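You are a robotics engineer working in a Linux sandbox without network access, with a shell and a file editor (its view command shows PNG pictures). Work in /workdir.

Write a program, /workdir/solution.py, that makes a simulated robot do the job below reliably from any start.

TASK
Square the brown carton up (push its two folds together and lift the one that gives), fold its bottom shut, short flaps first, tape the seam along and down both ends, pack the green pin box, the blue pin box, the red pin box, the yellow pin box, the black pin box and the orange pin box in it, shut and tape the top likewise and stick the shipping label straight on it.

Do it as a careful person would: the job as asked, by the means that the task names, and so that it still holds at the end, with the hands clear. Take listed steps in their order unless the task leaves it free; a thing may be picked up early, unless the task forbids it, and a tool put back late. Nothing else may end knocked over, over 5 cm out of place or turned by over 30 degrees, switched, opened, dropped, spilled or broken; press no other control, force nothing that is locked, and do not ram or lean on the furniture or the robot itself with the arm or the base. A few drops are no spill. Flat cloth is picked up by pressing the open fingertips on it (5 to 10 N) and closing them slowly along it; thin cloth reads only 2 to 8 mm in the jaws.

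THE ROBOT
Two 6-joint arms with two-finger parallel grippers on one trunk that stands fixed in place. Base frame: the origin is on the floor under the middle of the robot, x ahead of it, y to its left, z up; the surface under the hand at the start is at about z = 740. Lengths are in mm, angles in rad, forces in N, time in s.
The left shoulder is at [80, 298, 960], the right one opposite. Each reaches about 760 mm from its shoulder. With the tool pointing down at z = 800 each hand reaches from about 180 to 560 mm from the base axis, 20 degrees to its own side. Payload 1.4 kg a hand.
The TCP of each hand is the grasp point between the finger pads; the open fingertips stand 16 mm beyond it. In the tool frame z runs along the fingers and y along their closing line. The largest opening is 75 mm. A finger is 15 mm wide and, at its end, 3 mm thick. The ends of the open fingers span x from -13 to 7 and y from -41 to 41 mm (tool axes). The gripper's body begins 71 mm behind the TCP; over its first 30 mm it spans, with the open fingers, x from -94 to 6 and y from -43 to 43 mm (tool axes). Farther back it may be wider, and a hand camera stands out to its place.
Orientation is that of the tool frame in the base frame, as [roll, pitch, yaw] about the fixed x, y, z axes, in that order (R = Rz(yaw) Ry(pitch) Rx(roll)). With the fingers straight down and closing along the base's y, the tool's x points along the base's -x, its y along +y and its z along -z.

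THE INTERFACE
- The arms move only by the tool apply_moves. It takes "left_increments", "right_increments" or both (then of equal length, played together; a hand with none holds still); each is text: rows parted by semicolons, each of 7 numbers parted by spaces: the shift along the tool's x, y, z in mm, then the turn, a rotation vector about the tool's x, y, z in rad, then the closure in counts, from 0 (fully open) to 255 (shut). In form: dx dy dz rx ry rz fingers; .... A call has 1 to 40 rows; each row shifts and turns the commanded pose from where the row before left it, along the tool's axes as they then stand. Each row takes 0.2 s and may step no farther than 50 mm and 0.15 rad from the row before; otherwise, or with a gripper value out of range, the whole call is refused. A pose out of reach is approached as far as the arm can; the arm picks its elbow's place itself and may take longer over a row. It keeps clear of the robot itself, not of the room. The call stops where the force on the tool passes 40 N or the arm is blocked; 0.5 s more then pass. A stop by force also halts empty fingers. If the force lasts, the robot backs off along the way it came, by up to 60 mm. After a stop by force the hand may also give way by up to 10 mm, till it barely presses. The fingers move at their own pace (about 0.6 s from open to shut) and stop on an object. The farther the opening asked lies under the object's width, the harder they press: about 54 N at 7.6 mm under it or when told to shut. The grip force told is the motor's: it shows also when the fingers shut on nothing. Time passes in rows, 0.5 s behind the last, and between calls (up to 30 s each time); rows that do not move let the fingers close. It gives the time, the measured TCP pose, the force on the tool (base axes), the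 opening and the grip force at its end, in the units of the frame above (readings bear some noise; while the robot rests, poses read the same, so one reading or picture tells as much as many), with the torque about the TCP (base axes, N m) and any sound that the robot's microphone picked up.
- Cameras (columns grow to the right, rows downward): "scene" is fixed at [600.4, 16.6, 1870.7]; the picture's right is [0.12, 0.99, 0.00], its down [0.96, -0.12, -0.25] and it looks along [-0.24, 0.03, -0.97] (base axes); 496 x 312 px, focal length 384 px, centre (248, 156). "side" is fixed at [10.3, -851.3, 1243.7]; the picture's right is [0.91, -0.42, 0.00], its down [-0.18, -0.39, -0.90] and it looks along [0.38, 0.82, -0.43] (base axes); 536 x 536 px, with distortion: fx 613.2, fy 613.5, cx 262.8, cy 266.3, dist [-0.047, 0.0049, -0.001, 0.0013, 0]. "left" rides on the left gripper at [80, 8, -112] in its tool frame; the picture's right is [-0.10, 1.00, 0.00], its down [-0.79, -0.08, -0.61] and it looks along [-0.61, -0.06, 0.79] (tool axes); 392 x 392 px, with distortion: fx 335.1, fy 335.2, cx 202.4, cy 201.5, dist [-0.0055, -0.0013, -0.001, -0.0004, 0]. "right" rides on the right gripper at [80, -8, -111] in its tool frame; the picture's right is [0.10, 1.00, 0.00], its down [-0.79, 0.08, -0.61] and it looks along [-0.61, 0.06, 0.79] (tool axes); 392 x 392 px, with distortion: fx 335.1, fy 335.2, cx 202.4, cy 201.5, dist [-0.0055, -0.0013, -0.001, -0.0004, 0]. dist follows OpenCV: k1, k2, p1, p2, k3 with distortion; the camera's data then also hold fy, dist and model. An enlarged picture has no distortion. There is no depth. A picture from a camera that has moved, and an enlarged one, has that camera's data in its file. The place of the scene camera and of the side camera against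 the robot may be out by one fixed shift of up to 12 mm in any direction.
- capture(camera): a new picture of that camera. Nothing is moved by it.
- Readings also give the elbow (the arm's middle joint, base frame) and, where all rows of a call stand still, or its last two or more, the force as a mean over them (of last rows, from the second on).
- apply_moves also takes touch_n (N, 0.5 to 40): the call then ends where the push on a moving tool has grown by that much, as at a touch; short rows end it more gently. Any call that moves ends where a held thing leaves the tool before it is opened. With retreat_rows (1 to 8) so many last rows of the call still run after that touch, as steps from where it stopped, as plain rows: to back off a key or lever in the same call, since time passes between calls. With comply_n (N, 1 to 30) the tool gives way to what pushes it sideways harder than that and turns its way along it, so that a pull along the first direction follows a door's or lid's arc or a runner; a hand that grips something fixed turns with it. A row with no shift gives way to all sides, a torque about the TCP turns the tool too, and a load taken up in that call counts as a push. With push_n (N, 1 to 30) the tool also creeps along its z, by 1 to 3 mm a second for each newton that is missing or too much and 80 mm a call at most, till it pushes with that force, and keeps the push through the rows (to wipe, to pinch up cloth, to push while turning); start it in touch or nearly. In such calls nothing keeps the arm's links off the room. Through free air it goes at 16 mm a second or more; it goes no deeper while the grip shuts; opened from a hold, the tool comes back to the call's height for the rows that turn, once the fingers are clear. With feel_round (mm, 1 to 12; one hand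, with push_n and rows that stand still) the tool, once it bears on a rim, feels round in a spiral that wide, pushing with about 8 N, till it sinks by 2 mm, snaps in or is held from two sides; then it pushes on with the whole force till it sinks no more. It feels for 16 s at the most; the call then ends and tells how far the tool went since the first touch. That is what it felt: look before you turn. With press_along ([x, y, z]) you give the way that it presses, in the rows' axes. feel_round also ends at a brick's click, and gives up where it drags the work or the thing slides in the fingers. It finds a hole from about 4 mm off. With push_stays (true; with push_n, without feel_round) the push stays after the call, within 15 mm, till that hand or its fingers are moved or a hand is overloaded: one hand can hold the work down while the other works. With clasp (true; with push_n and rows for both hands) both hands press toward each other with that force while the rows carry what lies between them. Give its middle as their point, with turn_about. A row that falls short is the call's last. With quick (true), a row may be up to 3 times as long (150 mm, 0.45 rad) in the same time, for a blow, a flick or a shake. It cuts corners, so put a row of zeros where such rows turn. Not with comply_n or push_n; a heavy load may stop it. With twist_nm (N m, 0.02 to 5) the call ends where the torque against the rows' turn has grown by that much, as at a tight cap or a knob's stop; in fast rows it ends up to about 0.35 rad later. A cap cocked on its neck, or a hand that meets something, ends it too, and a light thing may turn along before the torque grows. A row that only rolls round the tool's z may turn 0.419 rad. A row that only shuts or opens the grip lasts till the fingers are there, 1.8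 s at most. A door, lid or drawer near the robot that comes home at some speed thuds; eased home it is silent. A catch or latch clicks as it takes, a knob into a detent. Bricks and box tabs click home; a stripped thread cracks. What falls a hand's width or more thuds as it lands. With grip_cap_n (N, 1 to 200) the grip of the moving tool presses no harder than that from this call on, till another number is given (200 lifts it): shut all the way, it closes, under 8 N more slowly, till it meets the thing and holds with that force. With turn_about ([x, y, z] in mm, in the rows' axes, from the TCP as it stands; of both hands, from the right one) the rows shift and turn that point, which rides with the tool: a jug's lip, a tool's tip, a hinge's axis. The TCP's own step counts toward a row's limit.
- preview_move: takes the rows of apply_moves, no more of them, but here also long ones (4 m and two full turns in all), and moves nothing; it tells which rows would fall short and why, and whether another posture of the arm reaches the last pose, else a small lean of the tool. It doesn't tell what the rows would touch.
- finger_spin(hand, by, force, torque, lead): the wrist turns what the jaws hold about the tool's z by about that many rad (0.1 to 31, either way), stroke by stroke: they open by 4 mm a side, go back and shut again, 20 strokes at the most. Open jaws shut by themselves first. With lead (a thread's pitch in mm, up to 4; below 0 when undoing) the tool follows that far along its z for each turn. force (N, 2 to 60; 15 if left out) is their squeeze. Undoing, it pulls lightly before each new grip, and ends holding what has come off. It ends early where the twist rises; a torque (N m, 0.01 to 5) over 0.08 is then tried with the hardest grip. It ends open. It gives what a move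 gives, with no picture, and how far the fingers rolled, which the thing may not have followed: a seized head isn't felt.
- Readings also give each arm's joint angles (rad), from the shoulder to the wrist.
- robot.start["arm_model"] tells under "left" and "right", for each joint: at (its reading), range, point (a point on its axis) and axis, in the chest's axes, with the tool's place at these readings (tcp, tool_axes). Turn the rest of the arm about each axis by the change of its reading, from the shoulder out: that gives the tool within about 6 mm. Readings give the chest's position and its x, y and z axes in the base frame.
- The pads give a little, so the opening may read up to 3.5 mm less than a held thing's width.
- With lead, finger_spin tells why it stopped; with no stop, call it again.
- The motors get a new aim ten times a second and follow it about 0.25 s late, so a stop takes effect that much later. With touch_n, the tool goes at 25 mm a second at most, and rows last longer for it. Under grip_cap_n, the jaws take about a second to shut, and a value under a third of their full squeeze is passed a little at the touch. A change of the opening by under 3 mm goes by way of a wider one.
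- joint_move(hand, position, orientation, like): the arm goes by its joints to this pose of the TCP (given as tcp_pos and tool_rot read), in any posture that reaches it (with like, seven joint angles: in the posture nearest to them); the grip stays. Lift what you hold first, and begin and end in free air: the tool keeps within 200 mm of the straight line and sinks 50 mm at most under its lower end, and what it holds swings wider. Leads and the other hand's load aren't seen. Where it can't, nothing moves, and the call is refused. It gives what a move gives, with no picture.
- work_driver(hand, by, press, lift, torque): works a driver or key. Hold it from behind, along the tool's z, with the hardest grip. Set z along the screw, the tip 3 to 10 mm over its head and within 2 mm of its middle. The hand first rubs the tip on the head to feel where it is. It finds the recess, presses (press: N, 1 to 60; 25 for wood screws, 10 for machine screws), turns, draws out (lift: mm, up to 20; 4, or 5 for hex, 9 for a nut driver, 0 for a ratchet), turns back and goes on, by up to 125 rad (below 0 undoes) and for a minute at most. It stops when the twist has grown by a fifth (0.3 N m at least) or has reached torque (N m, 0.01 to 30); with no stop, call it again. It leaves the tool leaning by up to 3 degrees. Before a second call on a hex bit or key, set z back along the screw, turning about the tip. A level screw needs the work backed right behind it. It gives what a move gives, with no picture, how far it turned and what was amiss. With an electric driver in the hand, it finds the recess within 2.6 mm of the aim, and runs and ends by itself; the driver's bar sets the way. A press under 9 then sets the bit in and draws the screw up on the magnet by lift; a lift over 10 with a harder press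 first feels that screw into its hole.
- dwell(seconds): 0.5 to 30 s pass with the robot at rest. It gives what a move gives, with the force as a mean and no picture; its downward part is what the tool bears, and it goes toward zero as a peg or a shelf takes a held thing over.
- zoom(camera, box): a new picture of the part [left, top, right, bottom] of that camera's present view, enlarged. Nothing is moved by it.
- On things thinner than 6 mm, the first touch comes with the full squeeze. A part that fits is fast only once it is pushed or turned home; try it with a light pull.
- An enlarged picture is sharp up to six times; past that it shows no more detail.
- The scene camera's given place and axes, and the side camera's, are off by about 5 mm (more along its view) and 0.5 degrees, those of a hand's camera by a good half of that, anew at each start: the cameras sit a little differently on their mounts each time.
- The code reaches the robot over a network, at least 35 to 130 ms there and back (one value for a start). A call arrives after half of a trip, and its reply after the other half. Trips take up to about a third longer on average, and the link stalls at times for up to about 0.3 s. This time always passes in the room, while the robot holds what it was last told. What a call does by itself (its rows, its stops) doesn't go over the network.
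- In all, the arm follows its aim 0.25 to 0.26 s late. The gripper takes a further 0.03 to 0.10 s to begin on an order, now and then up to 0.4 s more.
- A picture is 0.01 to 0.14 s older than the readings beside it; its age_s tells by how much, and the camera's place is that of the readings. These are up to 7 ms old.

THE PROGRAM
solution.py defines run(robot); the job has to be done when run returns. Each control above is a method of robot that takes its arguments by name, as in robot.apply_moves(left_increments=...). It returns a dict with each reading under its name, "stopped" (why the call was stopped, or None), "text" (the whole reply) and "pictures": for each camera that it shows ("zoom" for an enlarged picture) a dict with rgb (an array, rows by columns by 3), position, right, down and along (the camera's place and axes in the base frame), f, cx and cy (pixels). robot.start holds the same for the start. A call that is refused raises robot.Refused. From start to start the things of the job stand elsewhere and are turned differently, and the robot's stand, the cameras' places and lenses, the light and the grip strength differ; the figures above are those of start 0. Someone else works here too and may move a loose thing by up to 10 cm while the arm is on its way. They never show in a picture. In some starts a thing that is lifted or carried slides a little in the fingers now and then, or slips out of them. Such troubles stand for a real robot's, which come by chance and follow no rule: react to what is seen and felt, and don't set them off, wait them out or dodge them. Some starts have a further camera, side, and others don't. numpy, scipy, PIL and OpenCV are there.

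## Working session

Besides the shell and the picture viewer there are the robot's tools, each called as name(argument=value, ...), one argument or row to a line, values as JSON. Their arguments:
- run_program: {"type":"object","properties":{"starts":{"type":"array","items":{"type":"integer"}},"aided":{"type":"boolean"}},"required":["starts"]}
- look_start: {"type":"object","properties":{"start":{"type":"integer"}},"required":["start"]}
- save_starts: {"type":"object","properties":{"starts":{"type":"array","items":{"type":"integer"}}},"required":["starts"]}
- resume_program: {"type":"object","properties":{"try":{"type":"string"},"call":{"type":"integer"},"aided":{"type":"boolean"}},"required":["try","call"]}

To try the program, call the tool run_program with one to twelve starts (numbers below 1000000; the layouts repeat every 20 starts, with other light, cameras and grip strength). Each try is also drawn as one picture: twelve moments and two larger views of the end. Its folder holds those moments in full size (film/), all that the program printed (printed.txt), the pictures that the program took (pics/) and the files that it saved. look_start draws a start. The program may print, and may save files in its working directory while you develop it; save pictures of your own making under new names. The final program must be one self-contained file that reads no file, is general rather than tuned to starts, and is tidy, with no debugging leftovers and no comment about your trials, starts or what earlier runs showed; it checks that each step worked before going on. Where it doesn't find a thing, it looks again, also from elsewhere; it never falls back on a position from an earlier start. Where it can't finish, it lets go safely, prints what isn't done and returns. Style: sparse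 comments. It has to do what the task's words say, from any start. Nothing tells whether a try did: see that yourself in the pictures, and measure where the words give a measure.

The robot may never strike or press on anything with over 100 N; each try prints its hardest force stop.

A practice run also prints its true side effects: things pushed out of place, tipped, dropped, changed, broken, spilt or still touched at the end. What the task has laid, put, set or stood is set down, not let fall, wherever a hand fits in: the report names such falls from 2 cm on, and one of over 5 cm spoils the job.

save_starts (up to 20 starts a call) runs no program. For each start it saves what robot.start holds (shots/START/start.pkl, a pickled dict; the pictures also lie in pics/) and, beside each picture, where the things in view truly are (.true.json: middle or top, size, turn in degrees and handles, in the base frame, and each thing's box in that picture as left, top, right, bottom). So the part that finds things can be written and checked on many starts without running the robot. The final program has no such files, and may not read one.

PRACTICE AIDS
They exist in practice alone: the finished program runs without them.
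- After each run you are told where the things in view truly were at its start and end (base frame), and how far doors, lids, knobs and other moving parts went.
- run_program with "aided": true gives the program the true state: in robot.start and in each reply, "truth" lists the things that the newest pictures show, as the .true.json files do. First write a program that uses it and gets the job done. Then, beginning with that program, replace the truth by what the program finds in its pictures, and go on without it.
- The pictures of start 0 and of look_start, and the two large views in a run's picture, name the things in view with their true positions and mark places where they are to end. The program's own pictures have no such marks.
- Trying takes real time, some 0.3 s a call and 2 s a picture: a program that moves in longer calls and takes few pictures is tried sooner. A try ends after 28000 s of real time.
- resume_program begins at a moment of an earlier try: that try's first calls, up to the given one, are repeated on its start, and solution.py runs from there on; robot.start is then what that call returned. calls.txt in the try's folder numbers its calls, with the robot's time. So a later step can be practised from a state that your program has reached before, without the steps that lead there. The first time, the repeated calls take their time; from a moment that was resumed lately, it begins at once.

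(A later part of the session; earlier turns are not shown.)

```bash
cd /workdir && cat src/a_kin.py src/b_motion.py
```

```text
"""Squares a flat carton, closes and tapes it round six pin boxes and labels it."""
import itertools
import math

import cv2
import numpy as np
from scipy.optimize import least_squares
from scipy.spatial.transform import Rotation

TABLE = 740.0
X, Y, Z = np.eye(3)
DOWN = np.diag([-1.0, 1.0, -1.0])
Q_LOW = np.array([-2.583, -1.535, 0.035, -1.535, 0.035, -2.059])
Q_HIGH = np.array([3.019, 2.059, 3.054, 1.535, 3.106, 2.059])
WRIST_TO_TCP = np.array([44.0, 0.0, 166.3])
STIFFNESS = np.array([80.0, 80.0, 80.0, 10.2, 10.2, 10.2]) * 1000
rad, deg = np.radians, np.degrees


def vec(*a):
    return np.array(a, float)


def unit(v):
    return np.asarray(v, float) / np.linalg.norm(v)


def rot(v):
    return cv2.Rodrigues(np.asarray(v, float))[0]


def rotvec(R):
    v = vec(R[2, 1] - R[1, 2], R[0, 2] - R[2, 0], R[1, 0] - R[0, 1]) / 2
    s, c = math.sqrt(v @ v), (R[0, 0] + R[1, 1] + R[2, 2] - 1) / 2
    return v * math.atan2(s, c) / max(s, 1e-12) if c > -0.9 else Rotation.from_matrix(R).as_rotvec()


def rx(a):
    c, s = math.cos(a), math.sin(a)
    return np.array([[1, 0, 0], [0, c, -s], [0, s, c]])


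def ry(a):
    c, s = math.cos(a), math.sin(a)
    return np.array([[c, 0, s], [0, 1, 0], [-s, 0, c]])


def rz(a):
    c, s = math.cos(a), math.sin(a)
    return np.array([[c, -s, 0], [s, c, 0], [0, 0, 1]])


def wrap(a, period=2 * math.pi):
    return (a + period / 2) % period - period / 2


def pose(R=None, p=(0, 0, 0)):
    T = np.eye(4)
    if R is not None:
        T[:3, :3] = R
    T[:3, 3] = p
    return T


def inv(T):
    return pose(T[:3, :3].T, -T[:3, :3].T @ T[:3, 3])


def at(T, points):
    return np.asarray(points, float) @ T[:3, :3].T + T[:3, 3]


def shifted(T, d):
    return pose(T[:3, :3], T[:3, 3] + d)


def blend(A, B, s):
    turn = rotvec(A[:3, :3].T @ B[:3, :3])
    return pose(A[:3, :3] @ rot(turn * s), A[:3, 3] + s * (B[:3, 3] - A[:3, 3]))


def gap_between(A, B):
    return np.linalg.norm(B[:3, 3] - A[:3, 3]), np.linalg.norm(rotvec(A[:3, :3].T @ B[:3, :3]))


def axes(z, x):
    """Rotation with the given z axis and its x axis as near to x as can be."""
    z = unit(z)
    x = unit(np.asarray(x, float) - z * np.dot(x, z))
    return np.array([x, z[[1, 2, 0]] * x[[2, 0, 1]] - z[[2, 0, 1]] * x[[1, 2, 0]], z]).T


def yaw_of(T):
    return math.atan2(T[1, 0], T[0, 0])


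def chain(side, q):
    """Tool pose, and a point on and the direction of each joint axis. side: +1 right, -1 left."""
    base = vec(60, -300 * side, 960)
    A = rz(side * q[0])
    shoulder = base + 20 * A[:, 0]
    elbow = shoulder + A @ ry(q[1]) @ vec(0, 0, 264)
    pitch = elbow + A @ ry(q[1] + q[2] - math.pi / 2) @ vec(245, 0, 60)
    B = A @ ry(q[1] + q[2] + q[3] - math.pi)
    wrist = pitch - 74 * B[:, 2]
    R = B @ rx(-side * (q[4] - math.pi / 2)) @ rz(-side * q[5]) @ DOWN
    points = np.array([base, shoulder, elbow, pitch, wrist, wrist])
    ways = np.array([side * Z, A[:, 1], A[:, 1], A[:, 1], -side * B[:, 0], side * R[:, 2]])
    return pose(R, wrist + R @ WRIST_TO_TCP), points, ways


def fk(side, q):
    return chain(side, q)[0]


def ik(side, T):
    """Joint angles (elbow up) and their least margin to a limit in rad; below 0 out of reach."""
    R = T[:3, :3]
    w = T[:3, 3] - R @ WRIST_TO_TCP - vec(60, -300 * side, 960)
    az = math.atan2(w[1], w[0])
    M = rz(-az) @ R @ DOWN
    phi = math.atan2(M[0, 2], M[2, 2])
    lean = -math.asin(max(-1.0, min(1.0, M[1, 2])))
    roll = math.atan2(M[1, 0], M[1, 1])
    r = math.hypot(w[0], w[1]) - 20 + 74 * math.sin(phi)
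    h = w[2] + 74 * math.cos(phi)
    upper, fore = 264.0, math.hypot(245, 60)
    c = (r * r + h * h - upper ** 2 - fore ** 2) / (2 * upper * fore)
    bend = math.acos(max(-1.0, min(1.0, c)))
    q2 = math.atan2(r, h) - math.atan2(fore * math.sin(bend), upper + fore * math.cos(bend))
    q3 = bend + math.atan2(60, 245)
    q = vec(side * az, q2, q3, wrap(phi + math.pi - q2 - q3), math.pi / 2 - side * lean, -side * roll)
    margin = min((q - Q_LOW).min(), (Q_HIGH - q).min(), bend - 0.25 if c < 1 else -0.25 - (c - 1))
    return q, margin


def tip(point, z, x, back=16.0):
    """Tool pose with the fingertips at a point."""
    R = axes(z, x)
    return pose(R, np.asarray(point, float) - back * R[:, 2])


HAND = np.array([[-68, 0, -90, 44], [-20, 0, -90, 44], [-44, 0, -135, 40], [-32, 0, -52, 26], [-12, 0, -20, 14],
                 [40, 0, -110, 10], [87, 0, -120, 20]], float)
# The hand as the robot itself keeps it clear of its body.
HULL = np.array([[-52, 0, -72, 43], [-25, 0, -84, 40], [-43, 0, -139, 31], [-89, 0, -113, 11], [81, 0, -121, 19]]
                + [[x, s * y, z, r] for s in (-1, 1)
                   for x, y, z, r in ((-1, 35, 9, 10), (-18, 26, -32, 32), (-80, 47, -62, 19), (-8, 43, -56, 23))], float)
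LINKS = np.vstack([np.linspace(*np.eye(5)[[a, a + 1]], n) for a, n in ((0, 7), (2, 5), (3, 3))])


def body(side, q, opening=0.0, load=None):
    """The arm as balls (x, y, z, radius), the hand and its load last."""
    T, points, _ = chain(side, q)
    knee = points[2] + rz(side * q[0]) @ ry(q[1] + q[2] - math.pi / 2) @ vec(60, 0, 60)
    links = LINKS @ np.c_[[points[1], points[2], knee, points[3], points[4]], [40, 40, 36, 38, 40]]
    fingers = [[x, s * (opening / 2 + y), z, r] for s in (-1, 1)
               for x, y, z, r in ((-2, 2, 10, 6), (-10, 4, -25, 12), (-80, 10, -62, 19))]
    hand = np.vstack([HAND, fingers] + ([] if load is None else [load]))
    return np.vstack([links, placed(T, hand)])


def between(balls, others):
    return (np.linalg.norm(balls[:, None, :3] - others[:, :3], axis=2) - balls[:, 3:] - others[:, 3]).min()


def outside(balls, blocks):
    """Least distance of the balls from any of the blocks, each a pose and half sizes."""
    poses, halves = map(np.array, zip(*blocks))
    d = abs((balls[:, :3] - poses[:, None, :3, 3]) @ poses[:, :3, :3]) - halves[:, None]
    return (np.sqrt((np.maximum(d, 0) ** 2).sum(2)) + np.minimum(d.max(2), 0) - balls[:, 3]).min()


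def block(frame, x0, x1, y0, y1, z0, z1):
    return frame @ pose(None, vec(x0 + x1, y0 + y1, z0 + z1) / 2), vec(x1 - x0, y1 - y0, z1 - z0) / 2


def placed(T, balls):
    return np.c_[at(T, balls[:, :3]), balls[:, 3]]


def level(x, y, z, yaw=0.0):
    return pose(rz(yaw), [x, y, z])


PLAY = rad([0.17, 0.06, 0.03, 0.03, 0.06, 0.08])
FLEX = vec(0.04, 0.04, 0.05, 0.055, 0.055, 0.03)
PLATFORM = (pose(None, [0, 0, 825]), vec(161, 428, 31))
MAST = (pose(None, [-22, 0, 1200]), vec(32, 32, 330))
TIP = vec(0, 0, 16)
PARK = vec(-0.9, -0.45, 1.85, 1.1, 1.57, 0)


class Failed(Exception):
    pass


def need(condition, trouble):
    if not condition:
        raise Failed(trouble)


def succeeds(step, *arguments):
    try:
        step(*arguments)
        return True
    except Failed:
        return False


class Arm:
    """One arm. Poses handed in and out are true ones; the motors' frame differs by the joint offsets."""

    def __init__(self, name, start):
        self.name, self.side = name, 1 if name == "right" else -1
        self.offset, self.bias, self.way = np.zeros((3, 6))
        self.shift = np.zeros(3)
        self.fingers, self.loads, self.held = 0, {}, None
        self.q = None
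        self.take(start)
        self.cmd, self.last, self.lost, self.home = self.read.copy(), None, False, self.q
        self.nominal_mount = self.mount = inv(self.read) @ camera_pose(start["pictures"][name])

    def take(self, reply):
        n = self.name
        self.read = pose(Rotation.from_euler("xyz", reply[n + "_tool_rot"]).as_matrix(), reply[n + "_tcp_pos"])
        q = np.array(reply[n + "_joint angles"])[[0, 1, 3, 4, 5, 6]]
        if self.q is not None:
            self.way = np.clip(self.way + (q - self.q) / 0.003, -1, 1)
        self.q = q
        self.force = np.array(reply.get(n + "_mean force", reply[n + "_force"]), float)
        self.gap, self.squeeze = reply[n + "_finger_gap"], reply[n + "_gripper_force"]

    def fk(self, q):
        return shifted(fk(self.side, q), self.shift)

    def ik(self, T):
        return ik(self.side, shifted(T, -self.shift))[0]

    @property
    def strain(self):
        return ik(self.side, self.cmd)[0] - self.q

    @property
    def links(self):
        """Joint angles beyond the gears' play and give, without the offsets."""
        return self.q - PLAY * self.way - FLEX * self.strain

    @property
    def now(self):
        return self.fk(self.links + self.offset)

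    @property
    def aim(self):
        return self.last if self.last is not None else self.now

    def give(self, q):
        """How far the joints yield to the loads: each a force that the hand exerts, and its point in the tool."""
        if not self.loads:
            return np.zeros(6)
        T, points, ways = chain(self.side, q)
        torque = sum((np.cross(at(T, p) - points, f) * ways).sum(1) for f, p in self.loads.values())
        return torque / STIFFNESS * (1 + FLEX)

    def motor(self, T):
        q = self.ik(T)
        q = q - self.offset + self.bias + self.give(q)
        return fk(self.side, np.clip(q, Q_LOW + 0.004, Q_HIGH - 0.004))

    def margin(self, T):
        q, m = ik(self.side, shifted(T, -self.shift))
        q = q - self.offset
        return min(m + 0.03, (q - Q_LOW).min(), (Q_HIGH - q).min())

    def push(self, force=None, point=TIP):
        """Sets the force that the next moves are to exert."""
        self.loads.pop("push", None)
        if force is not None:
            self.loads["push"] = np.asarray(force, float), point

    def where(self, frame, point=TIP):
        return at(inv(frame) @ self.now, point)

    def balls(self, q=None):
        q = self.q + self.offset if q is None else q
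        return body(self.side, q, 75 * (1 - self.fingers / 255), self.held) + np.r_[self.shift, 0]

    def own_room(self, q):
        """How far the arm is, at these motor angles, from where the robot refuses to go nearer to itself."""
        links, hull = body(self.side, q)[:15], placed(fk(self.side, q), HULL)
        return min(outside(np.vstack([links[4:], hull]), [PLATFORM]), between(hull, links[:5]) - 6)


def camera_pose(picture):
    R = np.array([picture["right"], picture["down"], picture["along"]], float).T
    return pose(Rotation.from_matrix(R).as_matrix(), picture["position"])


def counts(opening):
    return int(round(min(255, max(0, 255 * (1 - opening / 75)))))


class Motion:
    def __init__(self, robot):
        self.robot = robot
        self.L, self.R = Arm("left", robot.start), Arm("right", robot.start)
        self.reply, self.heard = robot.start, ""
        self.blocks = {"table": [block(pose(), 0, 1000, -1000, 1000, TABLE - 100, TABLE)],
                       "leaflet": [block(pose(ry(0.42), [560, 0, 850]), -25, 25, -330, 330, -200, 200)]}

    def took(self, reply):
        self.reply = reply
        self.L.take(reply)
        self.R.take(reply)
        self.heard += "".join(line for line in reply["text"].splitlines() if line.startswith("heard"))

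    def other(self, arm):
        return self.L if arm is self.R else self.R

    def play(self, plans, **options):
        """Sends motor poses, a row each. Returns why it stopped, or None."""
        total = len(next(iter(plans.values())))
        for first in range(0, total, 40):
            text = {}
            for arm, poses in plans.items():
                rows, last = [], arm.cmd
                for T in poses[first:first + 40]:
                    D = inv(last) @ T
                    rows.append(" ".join(f"{v:.5f}" for v in [*D[:3, 3], *rotvec(D[:3, :3])]) + f" {arm.fingers}")
                    last = T
                text[arm.name + "_increments"] = ";".join(rows)
            self.took(self.robot.apply_moves(**text, **options))
            stopped = self.reply["stopped"]
            for arm, poses in plans.items():
                part = poses[first:first + 40]
                short = arm.name + " hand out of reach" in self.reply["text"]
                if stopped:
                    arm.cmd = arm.read if "measured one" in stopped else nearest_on([arm.cmd] + part, arm.read)
                else:
                    arm.cmd = part[-1]
                arm.lost |= bool(stopped) or short
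            if stopped:
                return stopped
        return None

    def move(self, paths, step=30.0, turn=0.1, rest=0, **options):
        """Straight lines through true poses; the arms pass their waypoints together."""
        paths = {arm: [p] if isinstance(p, np.ndarray) else list(p) for arm, p in paths.items()}
        count = max(len(p) for p in paths.values())
        paths = {arm: [arm.aim] + p + p[-1:] * (count - len(p)) for arm, p in paths.items()}
        plans = {arm: [] for arm in paths}
        for k in range(count):
            gaps = np.array([gap_between(p[k], p[k + 1]) for p in paths.values()])
            n = max(1, math.ceil(max(gaps[:, 0].max() / step, gaps[:, 1].max() / turn) - 1e-6))
            for arm, p in paths.items():
                plans[arm] += [arm.motor(blend(p[k], p[k + 1], (i + 1) / n)) for i in range(n)]
        for arm, p in paths.items():
            plans[arm] = eased(arm, arm.motor(p[0]), plans[arm])
        stopped = self.play(refined({arm: p + p[-1:] * rest for arm, p in plans.items()}), **options)
        for arm, p in paths.items():
            arm.last = None if stopped else p[-1]
        need(not stopped or "touch_n" in options, stopped)
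        return stopped

    def hold(self, *arms, rows=2, **options):
        return self.play({arm: [arm.cmd] * rows for arm in arms}, **options)

    def grip(self, arms, opening, **options):
        arms = [arms] if isinstance(arms, Arm) else arms
        for arm in arms:
            arm.fingers = counts(opening)
        return self.hold(*arms, rows=1, **options)

    def settle(self, *arms, tolerance=1.8, tries=3):
        """Trims the joint commands until the readings match the aims; for free air."""
        for _ in range(tries):
            off = {arm: arm.aim for arm in arms
                   if max(np.divide(gap_between(arm.now, arm.aim), (1, 0.01))) > tolerance}
            if not off:
                return
            for arm, T in off.items():
                arm.bias = np.clip(arm.bias + 0.9 * (arm.ik(T) - arm.links - arm.offset), -0.2, 0.2)
            self.move(off)

    def room(self, arm, q, ignore=(), other=None):
        """Least distance of the arm, at these joint angles, from all that it could meet."""
        balls = arm.balls(q)
        gaps = [outside(balls[4:], self.things(ignore) + [MAST]), arm.own_room(q - arm.offset) - 5]
        if arm.held is not None:
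            load = balls[-len(arm.held):]
            gaps += [outside(load, [PLATFORM]) + 10, between(load, np.vstack([balls[:5], [60, -300 * arm.side, 900, 50]]))]
        if "arm" not in ignore:
            gaps.append(between(balls, self.other(arm).balls() if other is None else other) - 30)
        return min(gaps)

    def things(self, ignore=()):
        return [b for name, parts in self.blocks.items() if name not in ignore for b in parts]

    def ease(self, arm, poses, ignore=("arm",), floor=-math.inf):
        """1 where all poses are well within reach and clear, below 0 where one isn't; gives up under floor."""
        ease = min(1.0, min(arm.margin(T) for T in poses) / 0.3)
        for T in poses:
            if ease <= floor:
                break
            ease = min(ease, self.room(arm, arm.ik(T), ignore) / 20)
        return ease

    def route(self, arm, goal, ignore=()):
        """Joint waypoints to the goal that keep clear of everything."""
        first = arm.ik(arm.aim)
        ends = [min(18, self.room(arm, q, ignore) - 3) for q in (first, goal)]

        def shortfall(qs):
            worst = 0
            for a, b in zip(qs, qs[1:]):
                for q in np.linspace(a, b, 2 + int(abs(b - a).max() / 0.09))[1:]:
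                    wanted = min(18, *(e + 40 * abs(q - end).max() for e, end in zip(ends, (first, goal))))
                    worst = max(worst, wanted - self.room(arm, q, ignore))
                    if worst > least:
                        return worst
            return worst

        def raised(q, by):
            return np.clip(q + by * vec(0, -0.9, 0.25, 0.4, 0, 0), Q_LOW + 0.05, Q_HIGH - 0.05)

        rng = np.random.default_rng(0)
        middle = (first + goal) / 2
        options = [[], [raised(middle, 0.3)], [raised(first, 0.3), raised(goal, 0.3)], [raised(middle, 0.6)],
                   [raised(first, 0.6), raised(goal, 0.6)], [raised(first, 0.3), PARK, raised(goal, 0.3)]]
        options += [[np.clip(raised(middle, 0.4) + rng.normal(0, 0.2 + k / 150, 6), Q_LOW + 0.1, Q_HIGH - 0.1)]
                    for k in range(60)]
        best, least = None, math.inf
        for via in options:
            if all(abs(ik(arm.side, fk(arm.side, q))[0] - q).max() < 1e-3 for q in via):
                lack = shortfall([first] + via + [goal])
                if lack < least:
                    best, least = via, lack
                if lack <= 0:
                    break
        return [first] + best + [goal]

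    def travel(self, goals, rate=0.12, ignore=()):
        """Goes by the joints, through free air, to poses or joint angles."""
        goals = {arm: T if T.ndim == 2 else arm.fk(T) for arm, T in goals.items()}
        plans = {}
        for arm, T in goals.items():
            self.resume(arm)
            qs = self.route(arm, arm.ik(T), ignore + (("arm",) if len(goals) > 1 else ()))
            path = [q for a, b in zip(qs, qs[1:]) for q in np.linspace(a, b, 2 + int(abs(b - a).max() / rate))[1:]]
            if arm.held is None:
                arm.bias = np.zeros(6)
            plans[arm] = eased(arm, arm.motor(arm.aim), [arm.motor(arm.fk(q)) for q in path])
        count = max(len(p) for p in plans.values())
        stopped = self.play(refined({arm: p + p[-1:] * (count - len(p)) for arm, p in plans.items()}))
        for arm, T in goals.items():
            arm.last = None if stopped else T
        need(not stopped, stopped)

    def resume(self, arm):
        """After a stop the commanded pose is known only roughly; this sets it anew."""
        if arm.lost:
            T = arm.motor(arm.now)
            try:
                self.took(self.robot.joint_move(hand=arm.name, position=list(T[:3, 3]),
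                                                orientation=list(Rotation.from_matrix(T[:3, :3]).as_euler("xyz"))))
                arm.cmd, arm.last, arm.lost = T, None, False
            except self.robot.Refused:
                pass

    def park(self, *arms):
        away = {arm: PARK for arm in arms if arm.last is None or abs(arm.ik(arm.last) - PARK).max() > 0.01}
        if away:
            self.travel(away)

    def withdraw(self, *arms):
        """After a mishap: eases off, opens any grip, rises and parks."""
        for arm in arms:
            arm.loads, arm.held, arm.bias, arm.last = {}, None, np.zeros(6), None
            if arm.squeeze > 5 and arm.fingers > 225:
                self.grip(arm, min(75, arm.gap + 14))
        for arm in arms:
            up = shifted(arm.now, np.clip(TABLE + 215 - arm.now[2, 3], 50, 150) * Z)
            if abs(arm.q + arm.offset - PARK).max() > 0.3:
                succeeds(self.move, {arm: up})
            succeeds(self.park, arm) or succeeds(self.park, arm)

    def persist(self, step, tries=3, arms=None):
        """Tries a step anew, from a fresh look, where it fails."""
        for attempt in range(tries):
            try:
                return step(attempt)
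            except Failed as trouble:
                self.note("failed", str(trouble)[:90])
                if attempt == tries - 1:
                    raise
                self.withdraw(*(arms or (self.R, self.L)))

    def note(self, *a):
        pass

    def holds(self, arm, width, tolerance=4.0):
        return abs(arm.gap - width) < tolerance


def best_of(options, worth):
    """The best option and its worth; worth gets the best so far, to give up early."""
    best, most = None, -math.inf
    for option in options:
        value = worth(option, most)
        if value > most:
            best, most = option, value
    return best, most


def eased(arm, first, poses, rows=5):
    """Spreads a change of trim or load over the first rows."""
    jump = ik(arm.side, arm.cmd)[0] - ik(arm.side, first)[0]
    rows = min(rows, len(poses))
    return [fk(arm.side, ik(arm.side, T)[0] + jump * (1 - (i + 1) / rows)) if i + 1 < rows else T
            for i, T in enumerate(poses)]


def refined(plans):
    """Splits rows that are too long for the robot."""
    out = {arm: [] for arm in plans}
    last = {arm: arm.cmd for arm in plans}
    for k in range(len(next(iter(plans.values())))):
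        gaps = np.array([gap_between(last[arm], p[k]) for arm, p in plans.items()])
        n = max(1, math.ceil(max(gaps[:, 0].max() / 48, gaps[:, 1].max() / 0.145)))
        for arm, p in plans.items():
            out[arm] += [blend(last[arm], p[k], (i + 1) / n) for i in range(n)]
            last[arm] = p[k]
    return out


def nearest_on(poses, T):
    """The pose on a polyline of poses that is nearest to T."""
    best, least = poses[0], math.inf
    for A, B in zip(poses, poses[1:]):
        d = np.r_[B[:3, 3] - A[:3, 3], 100 * rotvec(B[:3, :3] @ A[:3, :3].T)]
        e = np.r_[T[:3, 3] - A[:3, 3], 100 * rotvec(T[:3, :3] @ A[:3, :3].T)]
        s = min(1.0, max(0.0, d @ e / (d @ d + 1e-9)))
        miss = np.linalg.norm(e - s * d)
        if miss < least:
            best, least = blend(A, B, s), miss
    return best
```

```bash
cd /workdir && cat dev.py stub_all.py errs.sh; ./errs.sh 058 200 | head -120
```

```text
# development harness: exec'd by the experiment solution.py
import glob as _g, pickle, time, os, sys, traceback
for _f in sorted(_g.glob('/workdir/src/*.py')): exec(compile(open(_f).read(),_f,'exec'))
from PIL import Image
np.set_printoptions(precision=1,suppress=True,linewidth=200)
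_log=open('log.txt','a') if '/runs/' in os.getcwd() else sys.stdout
def log(*a):
    print(*a,file=_log,flush=True)
class Counting:
    def __init__(s,robot,n=0):
        s.r=robot;s.n=n;s.start=robot.start;s.Refused=robot.Refused;s.t=robot.start.get('t',0);s.truth={};s.pics=0;s.note(robot.start)
    def note(s,r):
        s.last=r.get('truth') or []
        for t in s.last: s.truth[t['name']+(str([round(v/60) for v in t['centre']]) if t['name']=='pin box' else '')]=t
    def __getattr__(s,k):
        f=getattr(s.r,k)
        def g(**kw):
            s.n+=1
            r=f(**kw)
            s.t=r.get('t',s.t)
            if 'truth' in r: s.note(r)
            if r.get('stopped'): log('   STOP',s.n,r['stopped'][:70],r.get('left_force'),r.get('right_force'))
            h=[l for l in r['text'].split('\n') if l.startswith('heard') and set(l[7:].split(', '))!={'rip'}]
            if h: log('   SOUND',s.n,h)
            if 'short by' in r.get('text',''): log('   TEXT',s.n,[l for l in r['text'].split('\n') if 'short by' in l][0][:200])
            return r
        return g
def plain(v):
    if isinstance(v,View): return ('VIEW',{**v.__dict__,'blurred':{}})
    if isinstance(v,list): return [plain(x) for x in v]
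    if isinstance(v,dict): return {k:plain(x) for k,x in v.items()}
    return v
def unplain(v):
    if isinstance(v,tuple) and len(v)==2 and isinstance(v[0],str) and v[0]=='VIEW':
        o=View.__new__(View);o.__dict__.update(v[1],blurred={});return o
    if isinstance(v,list): return [unplain(x) for x in v]
    if isinstance(v,dict): return {k:unplain(x) for k,x in v.items()}
    return v
def save(j,name):
    d=plain({k:v for k,v in j.__dict__.items() if k not in('robot','L','R','reply')})
    pickle.dump((j.robot.n,d,j.L.__dict__,j.R.__dict__,j.robot.truth),open(f'ck_{name}.pkl','wb'));log('CHECKPOINT',name,'call',j.robot.n,'t',j.robot.t)
def load(cls,robot,path):
    n,d,l,r,truth=pickle.load(open('/workdir/runs/'+path+'.pkl','rb'))
    j=cls.__new__(cls);j.carried=None;j.__dict__.update(unplain(d))
    if robot is not None: j.robot=Counting(robot,n);j.reply=robot.start;j.robot.truth=truth
    else: j.truth=truth
    j.L=Arm.__new__(Arm);j.L.__dict__.update(l);j.R=Arm.__new__(Arm);j.R.__dict__.update(r)
    return j
_k=[0]
def keep(rgb,name):
    _k[0]+=1;Image.fromarray(rgb).save(f's{_k[0]:02d}_{name}.png')
def shot(j,name,centre,size=250,cam='side'):
    if cam not in j.cams: cam='scene'
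    p=j.cams[cam];c=at(inv(camera_pose(p)),centre);u=p['f']*c[:2]/c[2]+[p['cx'],p['cy']];h=p['f']*size/c[2]
    H,W=p['shape'][:2];hx=h*W/H
    r=j.robot.zoom(camera=cam,box=[int(max(0,u[0]-hx)),int(max(0,u[1]-h)),int(min(W,u[0]+hx)),int(min(H,u[1]+h))])
    keep(r['pictures']['zoom']['rgb'],name+'_'+cam);return r.get('truth')
def cams_of(robot): return {c:{**{k:v for k,v in p.items() if k!='rgb'},'shape':p['rgb'].shape} for c,p in robot.start['pictures'].items()}
def state(j,tag='',arms=None):
    log(tag,'n',j.robot.n,*[f"| {a.name[0]} now {a.now[:3,3]} aim-now {a.aim[:3,3]-a.now[:3,3]} dr {deg(rotvec(a.aim[:3,:3]@a.now[:3,:3].T))} F {a.force} gap {a.gap}" for a in arms or (j.L,j.R)])
def brief(T):
    s=[]
    for t in T or []:
        n=t['name'].replace('brown carton','C')
        if 'now' in t and (abs(t['now'])<3 or abs(t['now']-90)<(2 if 'wall' in n else 4)): continue
        if 'now' in t: s.append(f"{''.join(w[0] for w in n.split()[1:])}={t['now']:.0f}" if 'wall' not in n else f"{n.split()[1]}W={t['now']:.0f}")
        elif n in('C','red tape gun'): s.append(f"{n[-3:]}{[int(v) for v in t['centre']]} yaw{t['yaw']:.0f} tilt{t['tilt']}")
    return ' '.join(sorted(s))
def fresh(robot,cls):
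    j=cls(Counting(robot));j.cams=cams_of(robot);return j
def tget(T,name):
    return next((t for t in T or [] if t['name']==name or t['name']=='brown carton '+name),None)
def mg(arm,Ts): return np.round([arm.margin(T) for T in Ts],2).tolist()
def look2(j,n,c,size=220):
    T=shot(j,n,vec(*c),size);T2=j.robot.capture(camera='scene').get('truth') or [];T=list({t['name']:t for t in (T or [])+T2}.values());log(n,brief(T));return T
class Fake:
    def __init__(s,k): s.start=pickle.load(open(f'/workdir/shots/{k}/start.pkl','rb'))
def lay(cls,k):
    j=cls(Fake(k));j.__dict__.update(pickle.load(open(f'/workdir/tmp/lay{k}.pkl','rb')));return j
def plot(j,extra=(),title='',sc=.3):
    im=np.full((int(800*sc),int(1400*sc),3),255,np.uint8)
    px=lambda P:np.int32(np.c_[(750-P[:,1])*sc*1.0-10,(820-P[:,0])*sc])
    def draw(b,c):
        T,h=b;P=at(T,np.array([[sx*h[0],sy*h[1],0] for sx,sy in((1,1),(1,-1),(-1,-1),(-1,1))]));cv2.polylines(im,[px(P)],True,c,1,cv2.LINE_AA)
    draw(block(j.leaflet,-345,135,-590,520,0,0),(180,150,100));draw(PLATFORM,(128,128,128))
    for n,bs in j.blocks.items():
        if n not in('table','wall'):
            for b in bs[n=='leaflet':]: draw(b,(0,0,0))
    for bs,c in extra:
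        for b in bs: draw(b,c)
    cv2.putText(im,title,(3,12),0,.4,(0,0,200),1,cv2.LINE_AA);return Image.fromarray(im)
def fmt(v):
    if isinstance(v,np.ndarray) and v.shape==(4,4): return f'<{v[0,3]:.0f},{v[1,3]:.0f},{v[2,3]:.0f}|{deg(yaw_of(v)):.1f}>'
    if isinstance(v,np.ndarray): return '['+' '.join(f'{x:.1f}' for x in v.ravel())+']'
    if isinstance(v,(float,np.floating)): return f'{v:.2f}'
    if isinstance(v,(tuple,list)): return '('+','.join(map(fmt,v))+')'
    return str(v)
def drawn(view,edges,C):
    im=view.rgb.copy()
    for x0,x1,y0,y1,z,*_ in edges:
        p=(view.pixels(at(C,[[x0,y0,z],[x1,y1,z]]))*8).astype(int)
        for a in p: cv2.circle(im,tuple(map(int,a)),16,(0,0,255),-1,cv2.LINE_AA,3)
    return im
def devcls(cls,pics=(),truths=(),quiet=(),cks=()):
    class Dev(cls):
        def note(s,tag,*a):
            extra=''
            if a and isinstance(a[-1],list) and isinstance(a[-2],View):
                pickle.dump((plain(a[-2]),a[-1],a[-3],s.carton,s.robot.last),open(f'v_{s.robot.n}.pkl','wb'))
                if tag in pics or '*' in pics: keep(drawn(a[-2],a[-1],a[-3]),tag)
                if tag=='locate' and max(a[1])<.3 and a[0]==0: keep(drawn(a[-2],a[-1],a[-3]),tag)
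                a=a[:-2]+('from',s.carton);extra=brief(s.robot.last)
            elif a and isinstance(a[-1],View):
                pickle.dump((plain(a[-1]),s.L.__dict__,s.R.__dict__,getattr(s,'grasp',None),s.boxes,s.robot.last),open(f'h_{tag}_{s.robot.n}.pkl','wb'));a=a[:-1]
            elif tag=='failed':
                T=shot(s,tag,vec(380,0,800),480);keep(s.robot.capture(camera='scene')['pictures']['scene']['rgb'],tag)
                extra=brief(T)+' '+' '.join(f"box{[int(v) for v in t['centre']]}t{t['tilt']}" for t in s.robot.last if t['name']=='pin box')
            elif tag in pics or ('*' in pics and tag not in quiet):
                c=s.focus if getattr(s,'focus',None) is not None else (at(s.carton,[0,0,110]),260)
                T=shot(s,tag,*c);extra=brief(T)
            elif tag in truths: extra=brief(s.robot.capture(camera='scene').get('truth'))
            elif tag=='flat': extra=brief([t for t in s.robot.last if 'now' not in t])
            if tag in cks: save(s,tag+str(s.robot.n))
            if tag not in quiet: log(f'{s.robot.t:.0f}s #{s.robot.n}',tag,*map(fmt,a),extra)
    return Dev
def stages(robot,cls,names,ck=None,**k):
    """runs stages; ck: 'NNN_start*/ck_x' of this start"""
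    D=devcls(cls,**k)
    j=load(D,robot,ck) if ck else fresh(robot,D)
    try:
        for n in names:
            n,*a=n if isinstance(n,tuple) else (n,)
            if callable(n): n(j,*a);n=n.__name__
            else: getattr(j,n)(*a)
            save(j,n+''.join(map(str,a)))
    except Failed as e: log('GAVE UP in',n,e);j.note('failed','end')
    except Exception: log(traceback.format_exc()[-900:])
    return j
exec(open('/workdir/dev.py').read())
ALL=['calibrate','park_gun','clear_work_spot','square','stand_inverted','fold_bottom_shorts','seal_bottom','stand_upright','pack','seal_top','ready_label','stick_label','return_gun']
def run(robot):
    stages(robot,Labelling,ALL,pics=('ended','wiped'),truths=('carried','near90','gripped','put','far80'),quiet=('way',),cks=('shut',))
#!/bin/bash
# errs.sh RUN [width]
for d in /workdir/runs/$1_start*; do echo "== ${d##*start} $(grep CHECKPOINT $d/log.txt | tail -1 | cut -d' ' -f2-)"; grep -E "GAVE|failed|STOP|SOUND|TEXT|Error" $d/log.txt | grep -v -E "held thing left|SOUND.*snap" | sed 's/ box\[.*//; s/ C\[.*//; s/ gun\[.*//; s/hand out of reach, approached as far as the arm can//' | cut -c1-${2:-150}; done
== 20 stand_upright call 293 t 512.9
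563s #333 failed the green pin box was not found
578s #345 failed the green pin box was not found
593s #357 failed the green pin box was not found
GAVE UP in pack the green pin box was not found
593s #359 failed end
== 21 stand_upright call 278 t 483.2
537s #318 failed the green pin box is not where it was
668s #408 failed the pin box does not go into its place
713s #439 failed the pin box does not go into its place
758s #470 failed the pin box does not go into its place
804s #502 failed the pin box does not go into its place
GAVE UP in pack the pin box does not go into its place
804s #504 failed end
== 22 stand_upright call 336 t 578.3
   TEXT 39 right : row 4 (row 4: the arm would meet the robot's body; short by 8.0 mm and 0.0 rad)
   TEXT 40 right : row 1 (row 1: the arm would meet the robot's body; short by 13.0 mm and 0.017 rad)
   TEXT 41 right : row 1 (row 1: the arm would meet the robot's body; short by 13.0 mm and 0.017 rad)
   TEXT 47 right : row 2 (row 2: the arm would meet the robot's body; short by 5.0 mm and 0.017 rad)
   TEXT 48 right : row 1 (row 1: the arm would meet the robot's body; short by 28.0 mm and 0.14 rad)
   TEXT 49 right : row 1 (row 1: the arm would meet the robot's body; short by 5.0 mm and 0.07 rad)
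   TEXT 50 right : row 1 (row 1: the arm would meet the robot's body; short by 7.0 mm and 0.0 rad)
   TEXT 51 right : row 1 (row 1: the arm would meet the robot's body; short by 6.0 mm and 0.035 rad)
88s #58 failed the tape gun does not lie where it should
624s #369 failed the pin box does not go into its place
668s #404 failed the pin box does not go into its place
711s #437 failed the pin box does not go into its place
738s #462 failed end
== 23 stand_upright call 291 t 506.7
554s #324 failed the pin box does not go into its place
597s #357 failed the pin box does not go into its place
639s #387 failed the pin box does not go into its place
682s #420 failed the pin box does not go into its place
GAVE UP in pack the pin box does not go into its place
682s #422 failed end
== 24 shut181 call 181 t 330.6
436s #246 failed the tape did not come off in one piece
584s #330 failed the tape did not come off in one piece
740s #415 failed the tape did not come off in one piece
918s #516 failed the tape did not come off in one piece
1097s #618 failed the tape did not come off in one piece
GAVE UP in seal_bottom the tape did not come off in one piece
1097s #620 failed end
== 25 stand_upright call 291 t 507.4
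595s #348 failed the pin box does not go into its place
641s #380 failed the pin box does not go into its place
686s #412 failed the pin box does not go into its place
734s #446 failed the pin box does not go into its place
GAVE UP in pack the pin box does not go into its place
734s #448 failed end
== 26 stand_upright call 316 t 556.5
643s #371 failed the pin box does not go into its place
689s #404 failed the pin box does not go into its place
734s #435 failed the pin box does not go into its place
781s #469 failed the pin box does not go into its place
GAVE UP in pack the pin box does not go into its place
781s #471 failed end
== 27 stand_upright call 297 t 521.0
574s #330 failed the pin box does not go into its place
627s #363 failed the pin box does not go into its place
681s #396 failed the pin box does not go into its place
756s #442 failed the blue pin box was missed
   STOP 454 stopped in row 1 (left hand): the arm was blocked (forearm on somethin [0.5, -0.1, 1.1] [-0.5, -0.2, -0.3]
780s #456 failed the blue pin box was missed
804s #471 failed the blue pin box was missed
   STOP 482 stopped in row 1 (left hand): the arm was blocked (forearm on somethin [-0.1, -0.3, -0.9] [0.1, 0.1, -0.5]
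826s #484 failed stopped in row 1 (left hand): the arm was blocked (forearm on something outside); the comm
GAVE UP in pack stopped in row 1 (left hand): the arm was blocked (forearm on something outside); the commanded pose is now the measured one
826s #486 failed end
== 28 shut172 call 172 t 308.3
330s #187 failed the tape gun slipped from the fingers
359s #205 failed the tape gun slipped from the fingers
   STOP 210 stopped in row 30 (right hand): the arm was blocked; the commanded pos [-0.5, 1.5, 1.5] [-0.7, 0.0, -1.8]
   STOP 212 stopped in row 12 (right hand): the arm was blocked; the commanded pos [-0.2, 0.9, 2.1] [-0.5, 1.3, -1.7]
   TEXT 251 right : row 2 (row 2: the arm would meet the other arm; short by 5.0 mm and 0.0 rad)
434s #253 failed the tape did not take
478s #278 failed the hands did not meet the carton's ends
511s #295 failed the hands did not meet the carton's ends
543s #311 failed the hands did not meet the carton's ends
   TEXT 321 left : row 10 (row 10: the arm would meet the robot's body; short by 11.0 mm and 0.017 rad)
   TEXT 322 left : row 1 (row 1: the arm would meet the robot's body; short by 12.0 mm and 0.035 rad)
   TEXT 323 left : row 1 (row 1: the arm would meet the robot's body; short by 34.0 mm and 0.105 rad)
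   TEXT 324 left : row 1 (row 1: the arm would meet the robot's body; short by 31.0 mm and 0.087 rad)
   TEXT 325 left : row 1 (row 1: the arm would meet the robot's body; short by 22.0 mm and 0.07 rad)
   STOP 326 stopped in row 4 (left hand): the arm was blocked (arm near the other  [0.4, 0.0, 1.2] [-1.2, 0.2, 0.1]
580s #328 failed stopped in row 4 (left hand): the arm was blocked (arm near the other arm); the commanded 
GAVE UP in seal_bottom stopped in row 4 (left hand): the arm was blocked (arm near the other arm); the commanded pose is now the measured one
580s #330 failed end
== 29 stand_upright call 377 t 687.3
   TEXT 37 right : row 4 (row 4: the arm would meet the robot's body; short by 8.0 mm and 0.0 rad)
   TEXT 38 right : row 1 (row 1: the arm would meet the robot's body; short by 7.0 mm and 0.0 rad)
   TEXT 39 right : row 1 (row 1: the arm would meet the robot's body; short by 8.0 mm and 0.0 rad)
312s #176 failed the near flap does not lie flat
377s #207 failed the far flap did not go down
438s #234 failed the far flap did not go down
804s #450 failed the pin box does not go into its place
854s #483 failed the pin box does not go into its place
904s #515 failed the pin box does not go into its place
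952s #546 failed the pin box does not go into its place
GAVE UP in pack the pin box does not go into its place
952s #548 failed end
== 30 stand_upright call 327 t 557.1
605s #358 failed the pin box does not go into its place
680s #407 failed the pin box does not go into its place
725s #437 failed the pin box does not go into its place
861s #522 failed the pin box does not go into its place
908s #554 failed the pin box does not go into its place
958s #588 failed the pin box does not go into its place
1005s #620 failed the pin box does not go into its place
GAVE UP in pack the pin box does not go into its place
1005s #622 failed end
== 31 stand_upright call 294 t 519.4
638s #369 failed the pin box does not go into its place
684s #404 failed the pin box does not go into its place
730s #439 failed the pin box does not go into its place
774s #471 failed the pin box does not go into its place
GAVE UP in pack the pin box does not go into its place
774s #473 failed end
```

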